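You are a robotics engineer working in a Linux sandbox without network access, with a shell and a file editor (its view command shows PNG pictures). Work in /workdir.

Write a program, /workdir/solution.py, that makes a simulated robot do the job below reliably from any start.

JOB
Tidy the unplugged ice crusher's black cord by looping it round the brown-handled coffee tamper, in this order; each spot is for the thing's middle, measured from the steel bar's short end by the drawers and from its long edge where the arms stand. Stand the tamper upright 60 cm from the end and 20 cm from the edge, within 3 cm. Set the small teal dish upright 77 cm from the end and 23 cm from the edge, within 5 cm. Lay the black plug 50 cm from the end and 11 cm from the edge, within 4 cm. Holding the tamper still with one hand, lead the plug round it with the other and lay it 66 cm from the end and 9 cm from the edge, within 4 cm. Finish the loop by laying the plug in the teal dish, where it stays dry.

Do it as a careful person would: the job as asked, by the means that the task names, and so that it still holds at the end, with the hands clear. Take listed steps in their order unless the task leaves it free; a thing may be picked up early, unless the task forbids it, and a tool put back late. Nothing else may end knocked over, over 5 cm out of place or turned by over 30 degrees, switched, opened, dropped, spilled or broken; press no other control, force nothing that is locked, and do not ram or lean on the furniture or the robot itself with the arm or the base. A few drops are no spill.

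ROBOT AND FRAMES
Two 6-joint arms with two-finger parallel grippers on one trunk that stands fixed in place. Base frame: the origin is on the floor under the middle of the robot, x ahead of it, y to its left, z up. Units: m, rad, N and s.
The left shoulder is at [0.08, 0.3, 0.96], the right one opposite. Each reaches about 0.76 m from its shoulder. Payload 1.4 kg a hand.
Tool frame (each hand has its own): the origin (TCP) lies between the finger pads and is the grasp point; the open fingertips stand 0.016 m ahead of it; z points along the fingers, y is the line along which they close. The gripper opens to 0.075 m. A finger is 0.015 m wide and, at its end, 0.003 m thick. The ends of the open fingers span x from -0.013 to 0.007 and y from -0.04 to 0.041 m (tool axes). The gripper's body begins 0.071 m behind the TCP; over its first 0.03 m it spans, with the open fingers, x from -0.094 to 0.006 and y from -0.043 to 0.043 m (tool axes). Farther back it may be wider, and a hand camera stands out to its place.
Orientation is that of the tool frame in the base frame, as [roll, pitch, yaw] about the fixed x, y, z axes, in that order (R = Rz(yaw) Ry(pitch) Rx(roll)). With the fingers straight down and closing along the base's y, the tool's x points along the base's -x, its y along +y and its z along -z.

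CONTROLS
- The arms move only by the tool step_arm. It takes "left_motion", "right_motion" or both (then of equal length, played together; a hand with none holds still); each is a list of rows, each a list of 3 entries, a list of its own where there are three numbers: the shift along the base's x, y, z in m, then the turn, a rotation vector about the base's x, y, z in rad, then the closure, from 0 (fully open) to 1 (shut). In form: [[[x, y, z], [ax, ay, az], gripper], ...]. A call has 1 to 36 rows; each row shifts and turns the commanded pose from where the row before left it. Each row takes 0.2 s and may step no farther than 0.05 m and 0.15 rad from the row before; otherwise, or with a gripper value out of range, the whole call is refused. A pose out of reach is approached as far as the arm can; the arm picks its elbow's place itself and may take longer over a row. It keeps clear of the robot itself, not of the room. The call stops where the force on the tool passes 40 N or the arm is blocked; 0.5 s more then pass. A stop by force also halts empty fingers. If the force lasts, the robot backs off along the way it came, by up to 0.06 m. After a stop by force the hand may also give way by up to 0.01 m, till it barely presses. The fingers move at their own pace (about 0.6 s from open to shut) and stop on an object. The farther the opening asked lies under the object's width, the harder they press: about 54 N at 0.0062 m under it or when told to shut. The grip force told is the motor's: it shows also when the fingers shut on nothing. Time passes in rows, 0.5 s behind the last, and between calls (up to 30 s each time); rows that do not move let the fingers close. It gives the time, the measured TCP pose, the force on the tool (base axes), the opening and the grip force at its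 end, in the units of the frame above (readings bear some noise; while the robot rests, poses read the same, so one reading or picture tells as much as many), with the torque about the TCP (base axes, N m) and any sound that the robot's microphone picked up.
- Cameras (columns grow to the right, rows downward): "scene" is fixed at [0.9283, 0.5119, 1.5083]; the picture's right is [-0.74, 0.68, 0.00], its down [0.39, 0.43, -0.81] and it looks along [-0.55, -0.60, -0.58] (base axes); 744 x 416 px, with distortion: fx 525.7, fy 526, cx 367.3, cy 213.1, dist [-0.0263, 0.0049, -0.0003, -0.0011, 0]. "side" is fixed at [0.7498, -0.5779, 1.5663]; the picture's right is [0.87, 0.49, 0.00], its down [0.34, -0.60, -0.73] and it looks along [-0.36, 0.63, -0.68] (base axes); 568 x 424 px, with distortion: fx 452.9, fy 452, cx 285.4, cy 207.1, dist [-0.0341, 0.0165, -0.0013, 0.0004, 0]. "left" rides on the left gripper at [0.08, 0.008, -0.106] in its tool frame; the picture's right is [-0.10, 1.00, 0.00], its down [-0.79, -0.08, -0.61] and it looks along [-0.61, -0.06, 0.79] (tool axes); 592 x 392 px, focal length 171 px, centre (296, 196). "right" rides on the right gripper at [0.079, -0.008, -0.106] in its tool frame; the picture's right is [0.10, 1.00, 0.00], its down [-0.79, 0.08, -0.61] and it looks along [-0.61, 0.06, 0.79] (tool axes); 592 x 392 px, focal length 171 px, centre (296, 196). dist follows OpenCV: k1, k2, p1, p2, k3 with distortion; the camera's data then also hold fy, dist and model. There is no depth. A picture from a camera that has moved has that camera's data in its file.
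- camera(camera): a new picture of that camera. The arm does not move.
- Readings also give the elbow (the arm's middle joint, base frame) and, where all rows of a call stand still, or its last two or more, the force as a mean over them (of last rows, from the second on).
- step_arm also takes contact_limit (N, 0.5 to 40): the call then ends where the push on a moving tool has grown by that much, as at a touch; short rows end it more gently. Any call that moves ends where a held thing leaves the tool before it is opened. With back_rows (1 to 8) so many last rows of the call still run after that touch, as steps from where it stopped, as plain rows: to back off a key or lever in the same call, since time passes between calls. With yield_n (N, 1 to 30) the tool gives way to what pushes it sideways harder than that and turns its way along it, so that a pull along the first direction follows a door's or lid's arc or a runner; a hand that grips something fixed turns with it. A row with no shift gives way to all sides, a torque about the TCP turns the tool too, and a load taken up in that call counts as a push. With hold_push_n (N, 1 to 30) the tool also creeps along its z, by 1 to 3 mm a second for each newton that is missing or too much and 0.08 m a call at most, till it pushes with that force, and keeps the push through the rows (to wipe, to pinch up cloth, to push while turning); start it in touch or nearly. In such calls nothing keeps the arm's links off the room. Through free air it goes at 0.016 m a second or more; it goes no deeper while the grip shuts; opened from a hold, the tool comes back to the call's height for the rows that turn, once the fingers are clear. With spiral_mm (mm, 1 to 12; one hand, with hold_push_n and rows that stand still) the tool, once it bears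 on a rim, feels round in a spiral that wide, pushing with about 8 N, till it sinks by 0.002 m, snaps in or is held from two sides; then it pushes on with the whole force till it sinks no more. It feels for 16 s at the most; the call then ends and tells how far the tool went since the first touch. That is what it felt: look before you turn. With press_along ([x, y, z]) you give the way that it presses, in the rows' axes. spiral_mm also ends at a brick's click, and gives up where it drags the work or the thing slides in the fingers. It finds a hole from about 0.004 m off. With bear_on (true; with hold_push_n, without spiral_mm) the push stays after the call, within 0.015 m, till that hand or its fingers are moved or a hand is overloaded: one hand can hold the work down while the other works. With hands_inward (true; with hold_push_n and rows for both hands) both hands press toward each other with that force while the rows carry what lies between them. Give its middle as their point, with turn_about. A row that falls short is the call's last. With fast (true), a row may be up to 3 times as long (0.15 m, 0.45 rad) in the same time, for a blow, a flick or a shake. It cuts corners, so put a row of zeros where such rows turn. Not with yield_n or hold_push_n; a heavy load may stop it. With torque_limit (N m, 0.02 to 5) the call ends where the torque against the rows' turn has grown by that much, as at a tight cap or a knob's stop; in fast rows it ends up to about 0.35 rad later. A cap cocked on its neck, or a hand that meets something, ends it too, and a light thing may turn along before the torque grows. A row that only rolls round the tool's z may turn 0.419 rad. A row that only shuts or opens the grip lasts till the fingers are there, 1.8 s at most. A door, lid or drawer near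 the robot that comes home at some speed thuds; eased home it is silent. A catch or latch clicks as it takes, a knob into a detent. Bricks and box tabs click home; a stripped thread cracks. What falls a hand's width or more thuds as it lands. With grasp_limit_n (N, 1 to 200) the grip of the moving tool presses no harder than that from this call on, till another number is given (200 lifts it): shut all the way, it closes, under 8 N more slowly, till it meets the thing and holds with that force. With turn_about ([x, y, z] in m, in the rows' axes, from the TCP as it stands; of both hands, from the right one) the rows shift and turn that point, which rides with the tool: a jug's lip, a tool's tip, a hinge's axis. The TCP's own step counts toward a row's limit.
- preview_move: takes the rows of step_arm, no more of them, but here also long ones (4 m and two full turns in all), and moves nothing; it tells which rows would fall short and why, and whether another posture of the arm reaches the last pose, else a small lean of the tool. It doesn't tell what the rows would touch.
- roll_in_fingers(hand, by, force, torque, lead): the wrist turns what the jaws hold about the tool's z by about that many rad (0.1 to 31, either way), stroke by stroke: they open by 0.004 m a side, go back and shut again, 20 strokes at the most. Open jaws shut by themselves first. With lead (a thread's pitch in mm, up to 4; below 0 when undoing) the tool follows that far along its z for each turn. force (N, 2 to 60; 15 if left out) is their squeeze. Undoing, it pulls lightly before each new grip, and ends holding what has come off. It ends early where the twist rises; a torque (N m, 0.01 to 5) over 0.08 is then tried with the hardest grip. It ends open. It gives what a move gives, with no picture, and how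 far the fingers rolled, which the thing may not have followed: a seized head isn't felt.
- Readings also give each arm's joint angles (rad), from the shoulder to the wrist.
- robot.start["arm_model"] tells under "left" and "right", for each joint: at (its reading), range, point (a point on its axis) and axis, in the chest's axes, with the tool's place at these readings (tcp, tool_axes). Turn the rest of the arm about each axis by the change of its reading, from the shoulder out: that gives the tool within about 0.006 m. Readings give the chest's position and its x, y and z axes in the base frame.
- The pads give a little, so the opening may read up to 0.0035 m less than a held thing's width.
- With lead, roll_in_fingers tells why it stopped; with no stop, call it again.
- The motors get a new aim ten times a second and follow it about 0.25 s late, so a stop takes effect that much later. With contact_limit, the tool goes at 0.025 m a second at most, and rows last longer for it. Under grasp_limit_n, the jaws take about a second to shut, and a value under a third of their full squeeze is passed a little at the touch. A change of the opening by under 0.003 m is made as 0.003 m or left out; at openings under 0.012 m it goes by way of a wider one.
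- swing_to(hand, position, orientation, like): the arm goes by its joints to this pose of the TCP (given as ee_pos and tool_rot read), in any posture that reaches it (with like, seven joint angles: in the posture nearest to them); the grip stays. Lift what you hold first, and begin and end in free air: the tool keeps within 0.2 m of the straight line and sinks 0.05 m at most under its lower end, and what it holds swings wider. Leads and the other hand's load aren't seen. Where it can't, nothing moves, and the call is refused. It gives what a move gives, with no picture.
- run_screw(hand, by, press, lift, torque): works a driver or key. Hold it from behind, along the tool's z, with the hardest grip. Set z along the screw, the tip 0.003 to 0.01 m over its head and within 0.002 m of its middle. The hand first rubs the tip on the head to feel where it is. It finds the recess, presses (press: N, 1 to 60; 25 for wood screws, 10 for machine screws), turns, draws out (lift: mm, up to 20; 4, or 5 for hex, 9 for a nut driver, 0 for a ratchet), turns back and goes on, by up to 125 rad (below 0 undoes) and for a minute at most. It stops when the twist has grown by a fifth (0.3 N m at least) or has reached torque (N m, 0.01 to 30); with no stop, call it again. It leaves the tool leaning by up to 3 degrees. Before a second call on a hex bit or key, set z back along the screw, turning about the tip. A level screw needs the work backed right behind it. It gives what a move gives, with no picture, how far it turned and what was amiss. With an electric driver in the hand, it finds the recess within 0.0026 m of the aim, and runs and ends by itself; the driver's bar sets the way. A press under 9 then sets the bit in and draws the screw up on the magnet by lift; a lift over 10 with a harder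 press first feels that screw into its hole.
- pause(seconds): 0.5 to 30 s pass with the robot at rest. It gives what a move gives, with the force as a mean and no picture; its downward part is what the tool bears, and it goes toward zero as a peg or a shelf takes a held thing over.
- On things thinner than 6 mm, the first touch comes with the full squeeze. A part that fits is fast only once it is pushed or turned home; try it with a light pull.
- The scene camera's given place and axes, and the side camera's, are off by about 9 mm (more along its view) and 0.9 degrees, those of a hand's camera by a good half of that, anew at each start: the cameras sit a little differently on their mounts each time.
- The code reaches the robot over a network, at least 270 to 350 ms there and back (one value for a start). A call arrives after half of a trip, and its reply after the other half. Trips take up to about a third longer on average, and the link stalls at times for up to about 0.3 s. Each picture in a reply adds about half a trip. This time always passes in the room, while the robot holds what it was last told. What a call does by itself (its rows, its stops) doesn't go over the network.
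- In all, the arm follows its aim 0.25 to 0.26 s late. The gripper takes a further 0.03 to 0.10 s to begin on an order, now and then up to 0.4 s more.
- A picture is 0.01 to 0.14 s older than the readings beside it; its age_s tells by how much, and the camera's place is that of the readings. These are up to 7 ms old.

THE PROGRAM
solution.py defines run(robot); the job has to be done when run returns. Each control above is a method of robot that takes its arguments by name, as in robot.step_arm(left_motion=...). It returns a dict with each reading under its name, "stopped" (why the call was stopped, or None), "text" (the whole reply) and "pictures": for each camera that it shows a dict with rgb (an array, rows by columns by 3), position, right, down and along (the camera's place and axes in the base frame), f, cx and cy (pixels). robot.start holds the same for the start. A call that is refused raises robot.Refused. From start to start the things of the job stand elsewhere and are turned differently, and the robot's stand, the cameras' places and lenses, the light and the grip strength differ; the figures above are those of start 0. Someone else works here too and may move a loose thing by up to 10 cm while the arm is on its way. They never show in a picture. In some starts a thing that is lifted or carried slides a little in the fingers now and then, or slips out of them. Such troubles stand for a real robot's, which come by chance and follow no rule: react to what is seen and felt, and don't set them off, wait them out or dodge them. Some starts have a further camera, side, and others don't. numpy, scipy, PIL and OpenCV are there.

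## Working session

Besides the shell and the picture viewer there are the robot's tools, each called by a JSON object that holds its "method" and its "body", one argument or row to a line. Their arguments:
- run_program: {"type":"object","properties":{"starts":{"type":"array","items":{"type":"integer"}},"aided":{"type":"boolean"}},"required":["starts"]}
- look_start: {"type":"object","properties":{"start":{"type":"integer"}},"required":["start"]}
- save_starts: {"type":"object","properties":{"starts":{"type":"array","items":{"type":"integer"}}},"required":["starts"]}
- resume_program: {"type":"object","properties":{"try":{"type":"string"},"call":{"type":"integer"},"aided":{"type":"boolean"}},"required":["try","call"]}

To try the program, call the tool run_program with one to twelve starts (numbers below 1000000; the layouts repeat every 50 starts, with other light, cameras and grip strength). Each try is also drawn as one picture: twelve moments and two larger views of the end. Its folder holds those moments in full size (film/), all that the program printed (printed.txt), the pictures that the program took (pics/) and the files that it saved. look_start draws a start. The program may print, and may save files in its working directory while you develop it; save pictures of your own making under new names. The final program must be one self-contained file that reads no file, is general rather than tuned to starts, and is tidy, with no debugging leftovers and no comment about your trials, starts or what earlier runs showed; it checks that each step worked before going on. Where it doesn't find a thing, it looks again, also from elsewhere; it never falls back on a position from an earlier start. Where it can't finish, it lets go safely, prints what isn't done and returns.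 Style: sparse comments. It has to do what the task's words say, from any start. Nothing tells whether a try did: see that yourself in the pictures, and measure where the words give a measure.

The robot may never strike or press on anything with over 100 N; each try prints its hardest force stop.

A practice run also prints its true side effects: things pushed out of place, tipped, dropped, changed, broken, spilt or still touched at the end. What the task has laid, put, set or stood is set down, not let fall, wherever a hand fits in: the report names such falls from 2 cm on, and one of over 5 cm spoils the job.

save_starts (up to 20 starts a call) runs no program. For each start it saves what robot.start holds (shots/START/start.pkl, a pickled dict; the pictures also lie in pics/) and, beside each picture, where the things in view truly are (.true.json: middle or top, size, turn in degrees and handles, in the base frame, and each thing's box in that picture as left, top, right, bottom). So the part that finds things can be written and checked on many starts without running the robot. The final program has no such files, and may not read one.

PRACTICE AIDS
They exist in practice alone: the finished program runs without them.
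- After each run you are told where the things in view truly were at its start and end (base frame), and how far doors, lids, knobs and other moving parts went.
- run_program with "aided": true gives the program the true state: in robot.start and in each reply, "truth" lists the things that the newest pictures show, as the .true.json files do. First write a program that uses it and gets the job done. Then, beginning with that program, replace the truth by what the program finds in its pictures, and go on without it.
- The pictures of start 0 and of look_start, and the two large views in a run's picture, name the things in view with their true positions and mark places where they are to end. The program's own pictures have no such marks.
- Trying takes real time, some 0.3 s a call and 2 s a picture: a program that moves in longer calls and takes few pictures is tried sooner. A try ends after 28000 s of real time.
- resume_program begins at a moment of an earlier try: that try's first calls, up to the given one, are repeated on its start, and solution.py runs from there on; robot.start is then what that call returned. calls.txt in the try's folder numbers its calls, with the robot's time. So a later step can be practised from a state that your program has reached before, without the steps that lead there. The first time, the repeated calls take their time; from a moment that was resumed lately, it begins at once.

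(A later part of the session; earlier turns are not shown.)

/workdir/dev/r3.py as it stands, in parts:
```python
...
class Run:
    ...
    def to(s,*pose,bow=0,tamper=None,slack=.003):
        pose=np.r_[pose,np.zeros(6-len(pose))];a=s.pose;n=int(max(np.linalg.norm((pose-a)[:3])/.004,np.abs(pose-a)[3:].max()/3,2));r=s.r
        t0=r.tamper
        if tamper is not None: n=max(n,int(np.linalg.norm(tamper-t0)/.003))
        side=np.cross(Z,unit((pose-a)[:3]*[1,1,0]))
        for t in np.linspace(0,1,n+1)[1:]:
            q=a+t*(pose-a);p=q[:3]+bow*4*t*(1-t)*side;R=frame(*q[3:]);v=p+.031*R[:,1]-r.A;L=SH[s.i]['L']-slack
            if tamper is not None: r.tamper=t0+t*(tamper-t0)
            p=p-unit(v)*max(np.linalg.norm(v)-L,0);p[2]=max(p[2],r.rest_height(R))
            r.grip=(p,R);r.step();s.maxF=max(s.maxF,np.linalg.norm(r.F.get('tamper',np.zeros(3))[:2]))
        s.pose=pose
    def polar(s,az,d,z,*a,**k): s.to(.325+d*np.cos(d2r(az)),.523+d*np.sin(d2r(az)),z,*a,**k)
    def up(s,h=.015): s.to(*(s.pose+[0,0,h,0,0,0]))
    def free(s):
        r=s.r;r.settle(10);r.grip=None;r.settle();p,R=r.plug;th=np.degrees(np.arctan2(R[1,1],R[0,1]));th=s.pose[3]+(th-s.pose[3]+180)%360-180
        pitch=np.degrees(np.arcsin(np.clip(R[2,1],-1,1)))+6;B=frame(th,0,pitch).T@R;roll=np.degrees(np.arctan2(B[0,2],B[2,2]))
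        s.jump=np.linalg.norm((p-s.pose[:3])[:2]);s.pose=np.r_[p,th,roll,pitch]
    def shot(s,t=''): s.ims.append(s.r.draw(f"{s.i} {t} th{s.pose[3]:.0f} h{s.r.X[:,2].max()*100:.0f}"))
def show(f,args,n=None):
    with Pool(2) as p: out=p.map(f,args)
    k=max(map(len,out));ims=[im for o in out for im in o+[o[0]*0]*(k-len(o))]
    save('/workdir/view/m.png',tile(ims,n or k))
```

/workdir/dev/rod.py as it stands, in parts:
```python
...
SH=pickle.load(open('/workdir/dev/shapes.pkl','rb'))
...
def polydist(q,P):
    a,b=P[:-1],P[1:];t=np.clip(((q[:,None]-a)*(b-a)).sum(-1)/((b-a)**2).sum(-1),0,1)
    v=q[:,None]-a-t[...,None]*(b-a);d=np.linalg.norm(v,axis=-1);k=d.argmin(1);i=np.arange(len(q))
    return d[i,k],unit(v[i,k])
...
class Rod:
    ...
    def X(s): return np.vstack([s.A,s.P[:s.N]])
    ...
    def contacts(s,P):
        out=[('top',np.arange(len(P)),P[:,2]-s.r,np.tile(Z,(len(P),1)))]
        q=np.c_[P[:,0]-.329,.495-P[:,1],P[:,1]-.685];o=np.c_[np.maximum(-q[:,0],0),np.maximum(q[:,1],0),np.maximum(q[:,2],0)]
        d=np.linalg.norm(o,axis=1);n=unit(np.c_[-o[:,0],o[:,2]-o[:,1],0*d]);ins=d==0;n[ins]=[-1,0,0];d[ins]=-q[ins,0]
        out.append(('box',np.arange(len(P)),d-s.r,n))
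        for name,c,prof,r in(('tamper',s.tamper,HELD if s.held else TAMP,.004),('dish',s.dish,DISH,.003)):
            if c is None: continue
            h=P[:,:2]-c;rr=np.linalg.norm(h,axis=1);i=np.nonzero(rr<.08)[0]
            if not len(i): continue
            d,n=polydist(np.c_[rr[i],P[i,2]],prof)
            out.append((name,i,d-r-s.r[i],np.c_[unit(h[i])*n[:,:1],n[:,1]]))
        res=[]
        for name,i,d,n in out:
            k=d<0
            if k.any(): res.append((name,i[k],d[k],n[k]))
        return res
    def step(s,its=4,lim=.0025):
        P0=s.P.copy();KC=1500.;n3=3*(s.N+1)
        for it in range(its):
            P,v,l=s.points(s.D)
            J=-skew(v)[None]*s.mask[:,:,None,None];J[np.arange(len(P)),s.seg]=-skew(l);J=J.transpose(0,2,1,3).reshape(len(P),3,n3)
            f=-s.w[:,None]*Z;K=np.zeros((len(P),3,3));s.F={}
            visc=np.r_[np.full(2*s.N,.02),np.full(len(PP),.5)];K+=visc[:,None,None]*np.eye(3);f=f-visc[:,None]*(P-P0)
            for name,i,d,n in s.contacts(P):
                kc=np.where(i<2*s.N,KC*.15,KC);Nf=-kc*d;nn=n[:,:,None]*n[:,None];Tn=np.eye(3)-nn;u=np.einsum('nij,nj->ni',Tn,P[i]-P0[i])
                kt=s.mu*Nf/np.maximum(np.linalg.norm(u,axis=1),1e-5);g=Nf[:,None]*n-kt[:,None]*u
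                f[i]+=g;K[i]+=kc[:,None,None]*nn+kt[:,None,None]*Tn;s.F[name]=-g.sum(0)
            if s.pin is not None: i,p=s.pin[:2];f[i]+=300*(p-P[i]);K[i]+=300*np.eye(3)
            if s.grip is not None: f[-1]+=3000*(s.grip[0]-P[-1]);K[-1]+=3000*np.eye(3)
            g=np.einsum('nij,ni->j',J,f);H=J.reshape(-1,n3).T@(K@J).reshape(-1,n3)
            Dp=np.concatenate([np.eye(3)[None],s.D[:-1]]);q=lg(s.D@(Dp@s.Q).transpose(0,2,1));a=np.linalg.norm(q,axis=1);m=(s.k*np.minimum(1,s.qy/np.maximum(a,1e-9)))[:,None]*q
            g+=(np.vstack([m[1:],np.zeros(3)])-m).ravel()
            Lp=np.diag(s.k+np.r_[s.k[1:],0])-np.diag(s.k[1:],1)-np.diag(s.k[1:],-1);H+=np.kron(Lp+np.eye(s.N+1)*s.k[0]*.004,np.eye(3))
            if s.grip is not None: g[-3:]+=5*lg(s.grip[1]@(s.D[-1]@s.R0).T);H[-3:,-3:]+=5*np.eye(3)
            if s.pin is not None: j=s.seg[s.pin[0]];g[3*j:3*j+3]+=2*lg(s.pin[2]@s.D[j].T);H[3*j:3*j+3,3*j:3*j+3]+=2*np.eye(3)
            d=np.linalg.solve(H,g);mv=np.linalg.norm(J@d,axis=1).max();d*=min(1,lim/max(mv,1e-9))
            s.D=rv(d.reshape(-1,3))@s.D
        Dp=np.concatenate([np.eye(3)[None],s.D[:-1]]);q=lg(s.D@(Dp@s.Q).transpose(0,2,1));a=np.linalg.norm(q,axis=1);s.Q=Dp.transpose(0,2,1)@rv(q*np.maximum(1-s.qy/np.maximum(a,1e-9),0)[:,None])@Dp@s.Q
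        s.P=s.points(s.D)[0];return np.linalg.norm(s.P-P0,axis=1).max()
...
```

View /workdir/view/m.png

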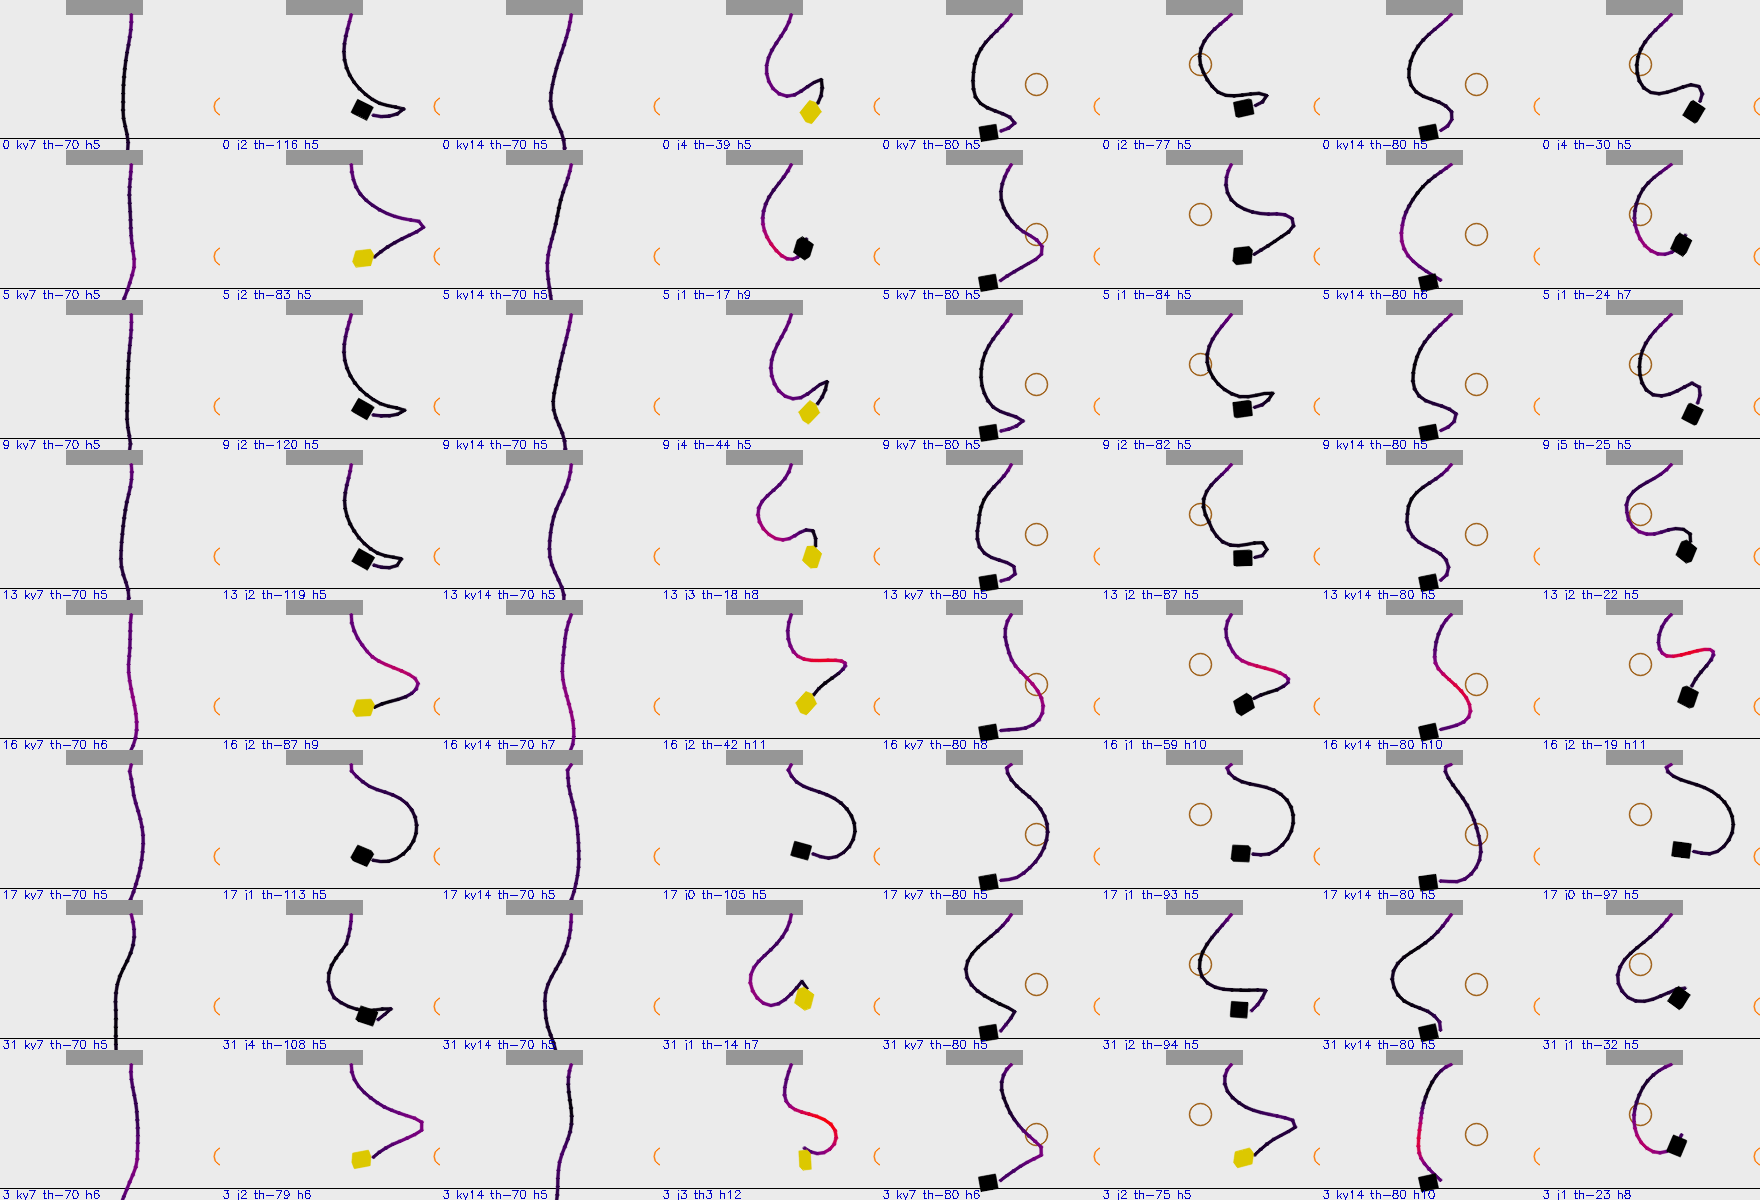

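```bash
cd /workdir && python - <<'E'
s=open('dev/rod.py').read()
s=s.replace("""            d,n=polydist(np.c_[rr[i],P[i,2]],prof)
""","""            d,n=polydist(np.c_[rr[i],P[i,2]],prof)
            if name=='tamper':
                ins=rr[i]<np.interp(P[i,2],prof[:,1]+1e-7*np.arange(len(prof)),prof[:,0],right=0);d=np.where(ins,-d,d);n=np.where(ins[:,None],-n,n)
""")
open('dev/rod.py','w').write(s)
s=open('dev/r3.py').read()
s=s.replace("np.linalg.norm(tamper-t0)/.003","np.linalg.norm(tamper-t0)/.002")
open('dev/r3.py','w').write(s)
E
cat > dev/r4.py <<'E'
from r3 import *
def f(a):
    i,ky=a;s=Run(i,ky=ky);r=s.r;s.up(.03);D=SH[i]['L']+.031
    s.polar(200,D-.015,.05,20);r.tamper=np.array([.15,.65]);r.held=True
    s.polar(200,D-.02,.05,0,tamper=np.array([.15,.52]))
    s.to(-.05,.55,.04,-50,tamper=np.array([.15,.45]));s.shot(f'ky{ky}');s.to(.03,.58,.04,-80);s.shot()
    s.to(.11,.5,.04,-110,tamper=np.array([.2,.6]));s.to(.11,.5,.03,-110);s.shot()
    s.free();s.shot(f'j{s.jump*100:.0f}')
    return s.ims
if __name__=='__main__':
    t=time.time();show(f,[(i,ky) for i in(0,5,9,13,16,17,31,3) for ky in(7,14)],8);print(time.time()-t)
E
cd dev && export OMP_NUM_THREADS=1 OPENBLAS_NUM_THREADS=1 && python r4.py
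```

```text
8.018717527389526
```

View /workdir/view/m.png

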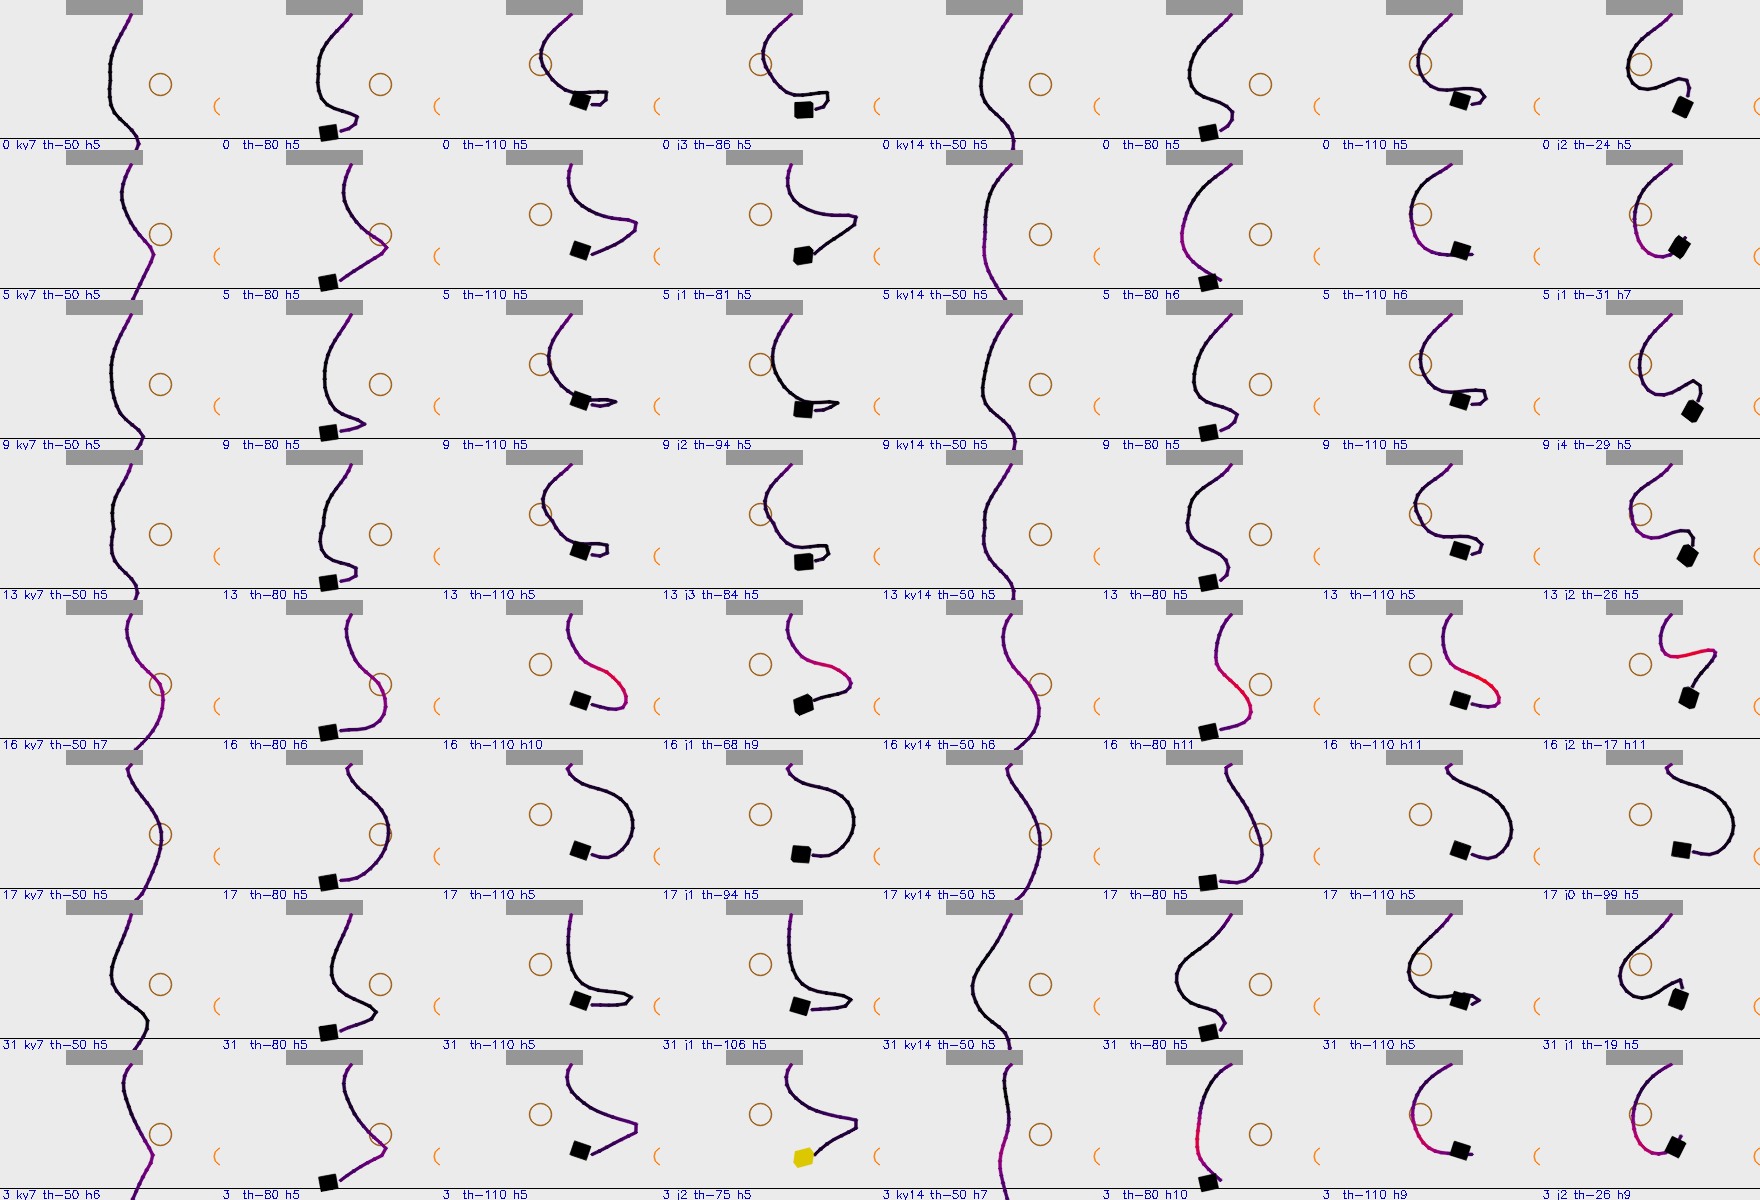

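```bash
cd /workdir/dev && sed -n 8,22p r3.py && export OMP_NUM_THREADS=1 && python - <<'E'
from r3 import *
s=Run(9,ky=14);r=s.r;s.up(.03);D=SH[9]['L']+.031
s.polar(200,D-.015,.05,20);r.tamper=np.array([.15,.65]);r.held=True
for y in np.arange(.64,.44,-.02):
    s.to(*s.pose,tamper=np.array([.15,y]));k=np.abs(r.X[:,0]-.15).argmin();print(r.tamper,r.X[k].round(3),r.F.get('tamper'))
E
```

```text
def frame(th,roll=0,pitch=0): return rv(Z*d2r(th-90))@rv([d2r(pitch-6),0,0])@rv([0,d2r(roll),0])
class Run:
    def __init__(s,i,**k):
        s.r=Rod(i,**k);s.r.settle(30);s.i=i;s.ims=[];s.pose=np.r_[s.r.plug[0],th0(i),0,0];s.maxF=0
    def to(s,*pose,bow=0,tamper=None,slack=.003):
        pose=np.r_[pose,np.zeros(6-len(pose))];a=s.pose;n=int(max(np.linalg.norm((pose-a)[:3])/.004,np.abs(pose-a)[3:].max()/3,2));r=s.r
        t0=r.tamper
        if tamper is not None: n=max(n,int(np.linalg.norm(tamper-t0)/.002))
        side=np.cross(Z,unit((pose-a)[:3]*[1,1,0]))
        for t in np.linspace(0,1,n+1)[1:]:
            q=a+t*(pose-a);p=q[:3]+bow*4*t*(1-t)*side;R=frame(*q[3:]);v=p+.031*R[:,1]-r.A;L=SH[s.i]['L']-slack
            if tamper is not None: r.tamper=t0+t*(tamper-t0)
            p=p-unit(v)*max(np.linalg.norm(v)-L,0);p[2]=max(p[2],r.rest_height(R))
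            r.grip=(p,R);r.step();s.maxF=max(s.maxF,np.linalg.norm(r.F.get('tamper',np.zeros(3))[:2]))
        s.pose=pose
[0.15 0.64] [0.145 0.502 0.033] None
[0.15 0.62] [0.145 0.502 0.033] None
[0.15 0.6 ] [0.145 0.502 0.033] None
[0.15 0.58] [0.145 0.502 0.033] None
[0.15 0.56] [0.145 0.502 0.033] None
[0.15 0.54] [0.145 0.502 0.033] None
[0.15 0.52] [0.145 0.502 0.033] None
[0.15 0.5 ] [0.145 0.499 0.033] [-0.09143592  0.90604927 -0.28807616]
[0.15 0.48] [0.144 0.502 0.034] None
[0.15 0.46] [0.144 0.502 0.034] None
```

```bash
cd /workdir/dev && sed -i 's/kc=np.where(i<2\*s.N,KC\*.15,KC)/kc=np.where(i<2*s.N,KC*(.15 if name=="top" else 1.5),KC)/' rod.py && cat > r4.py <<'E'
from r3 import *
def f(a):
    i,ky=a;s=Run(i,ky=ky);r=s.r;s.up(.03);D=SH[i]['L']+.031
    s.polar(200,D-.015,.05,20);r.tamper=np.array([.15,.65]);r.held=True
    s.polar(195,D-.02,.05,0,tamper=np.array([.15,.52]))
    s.to(-.05,.55,.04,-50,tamper=np.array([.15,.46]));s.shot(f'ky{ky} F{s.maxF:.0f}');s.to(.03,.58,.04,-80);s.shot()
    s.to(.11,.5,.04,-110,tamper=np.array([.2,.6]));s.to(.11,.5,.03,-110);s.shot()
    s.free();s.shot(f'j{s.jump*100:.0f}')
    return s.ims
if __name__=='__main__':
    t=time.time();show(f,[(i,ky) for i in(0,5,9,13,16,17,31,3) for ky in(7,14)],8);print(time.time()-t)
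E
export OMP_NUM_THREADS=1 OPENBLAS_NUM_THREADS=1 && python r4.py
```

```text
7.41131591796875
```

View /workdir/view/m.png

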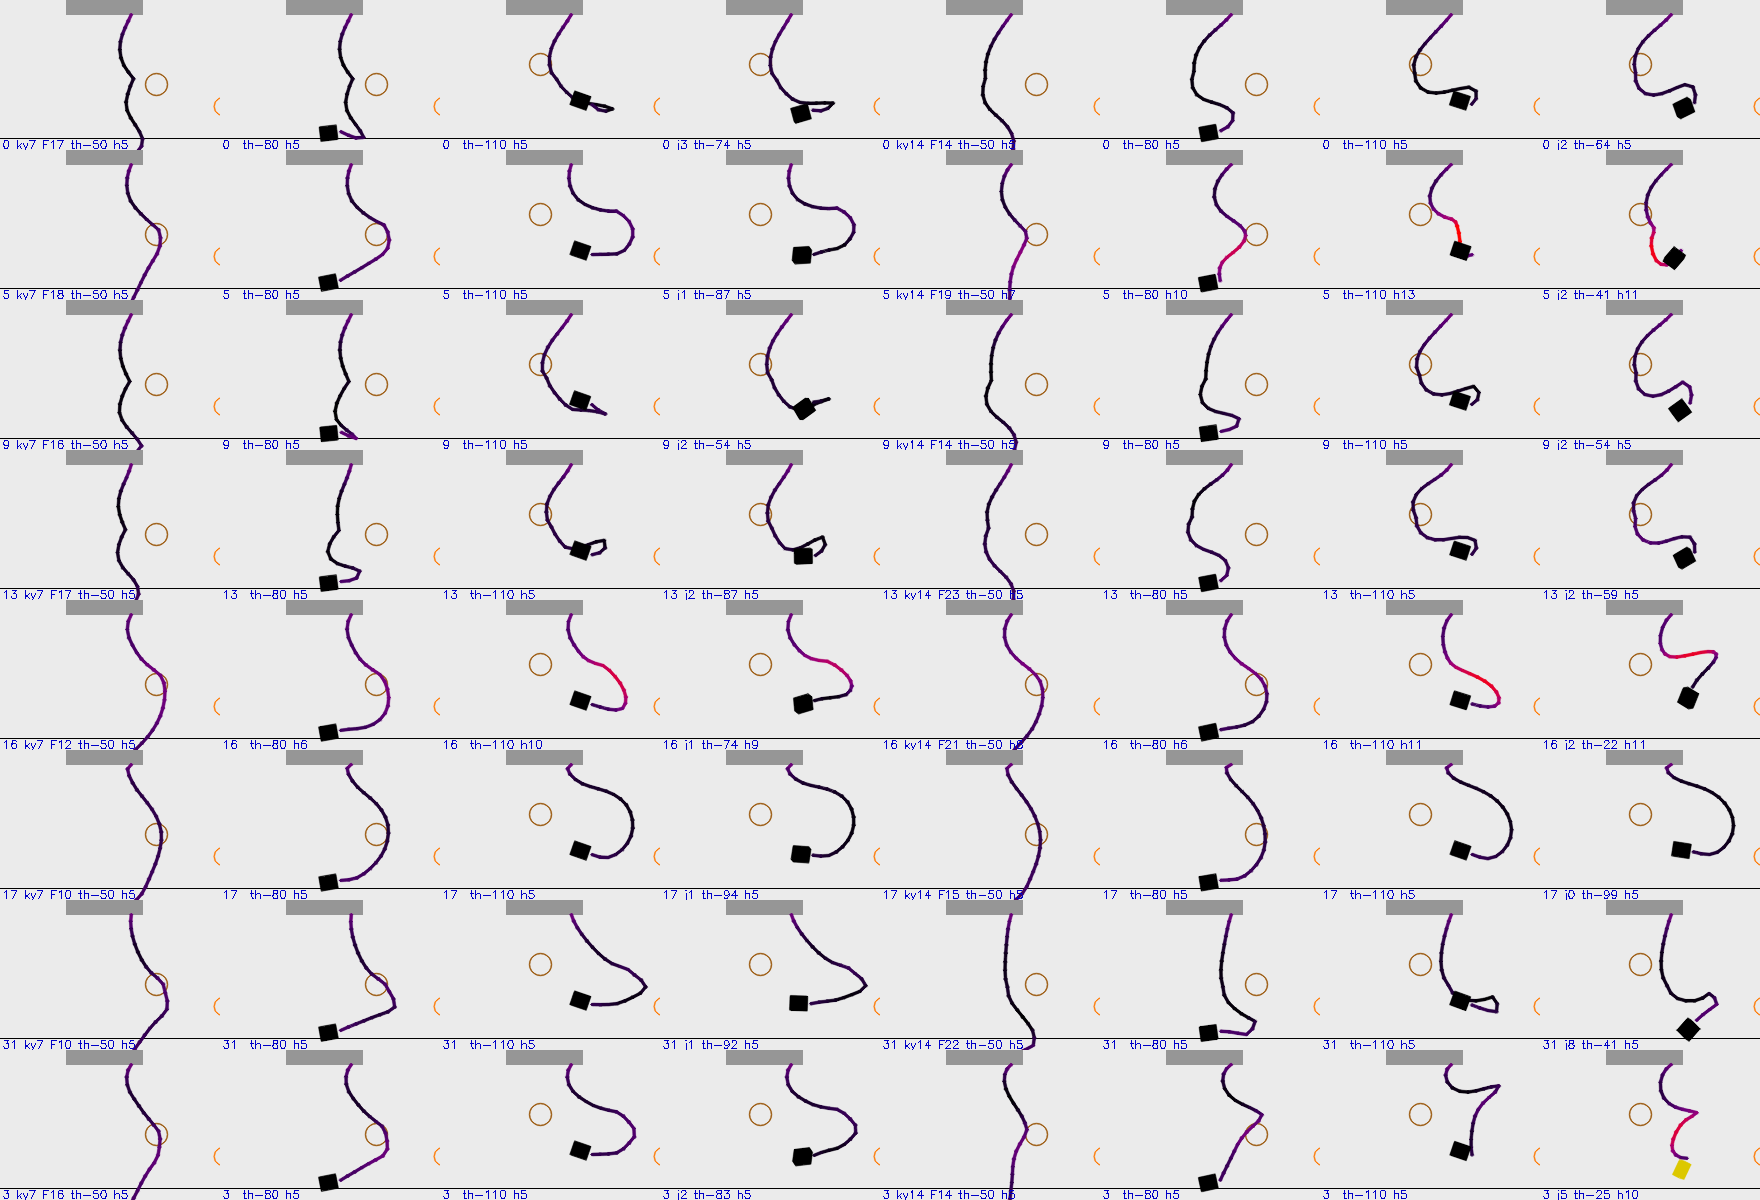

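```bash
cd /workdir/dev && python -c "
from rod import *
print(np.round([SH[i]['L'] for i in SH],3))" && sed -i 's/(.15 if name=="top" else 1.5)/(.15 if name=="top" else 4)/' rod.py && cat > r4.py <<'E'
from r3 import *
def f(a):
    i,ky=a;s=Run(i,ky=ky);r=s.r;s.up(.03);D=SH[i]['L']+.031
    s.polar(200,D-.025,.05,20);r.tamper=np.array([.15,.65]);r.held=True
    s.polar(195,D-.04,.05,0,tamper=np.array([.15,.53]));s.shot(f'ky{ky} F{s.maxF:.0f}')
    s.to(.01,.56,.04,-50,tamper=np.array([.15,.47]));s.shot(f'F{s.maxF:.0f}')
    s.to(.11,.5,.04,-110,tamper=np.array([.2,.6]));s.to(.11,.5,.03,-110);s.shot()
    s.free();s.shot(f'j{s.jump*100:.0f}')
    return s.ims
if __name__=='__main__':
    t=time.time();show(f,[(i,ky) for i in(0,5,9,13,31) for ky in(7,14)],8);print(time.time()-t)
E
export OMP_NUM_THREADS=1 OPENBLAS_NUM_THREADS=1 && python r4.py
```

```text
[0.415 0.429 0.413 0.407 0.415 0.429 0.413 0.437 0.416 0.425 0.394 0.403
 0.407 0.422 0.412 0.423 0.412 0.425 0.418 0.429 0.4   0.424 0.423 0.423
 0.427 0.407 0.402 0.393 0.421 0.427 0.431 0.42  0.416 0.416 0.406 0.427
 0.415 0.399 0.422 0.414 0.413 0.403 0.42  0.416 0.423 0.407 0.409 0.416
 0.412]
5.402502059936523
```

View /workdir/view/m.png

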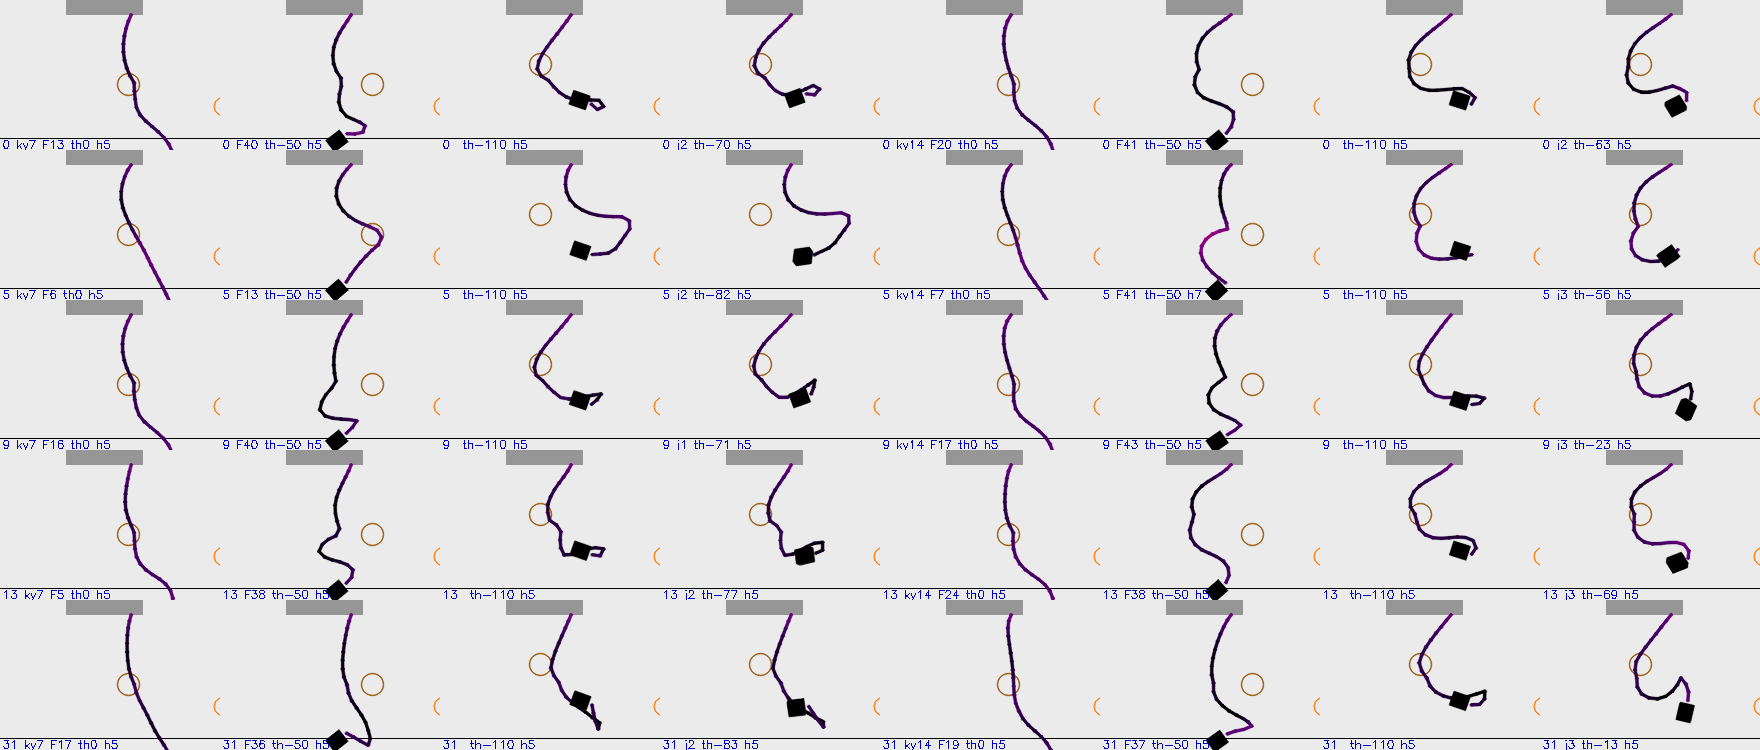

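```bash
cd /workdir/dev && sed -i 's/kt=s.mu\*Nf/kt=(0 if name=="tamper" else s.mu)*Nf/; s/(.15 if name=="top" else 4)/(.15 if name=="top" else 1.5)/' rod.py && export OMP_NUM_THREADS=1 OPENBLAS_NUM_THREADS=1 && python r4.py
```

```text
4.887826442718506
```

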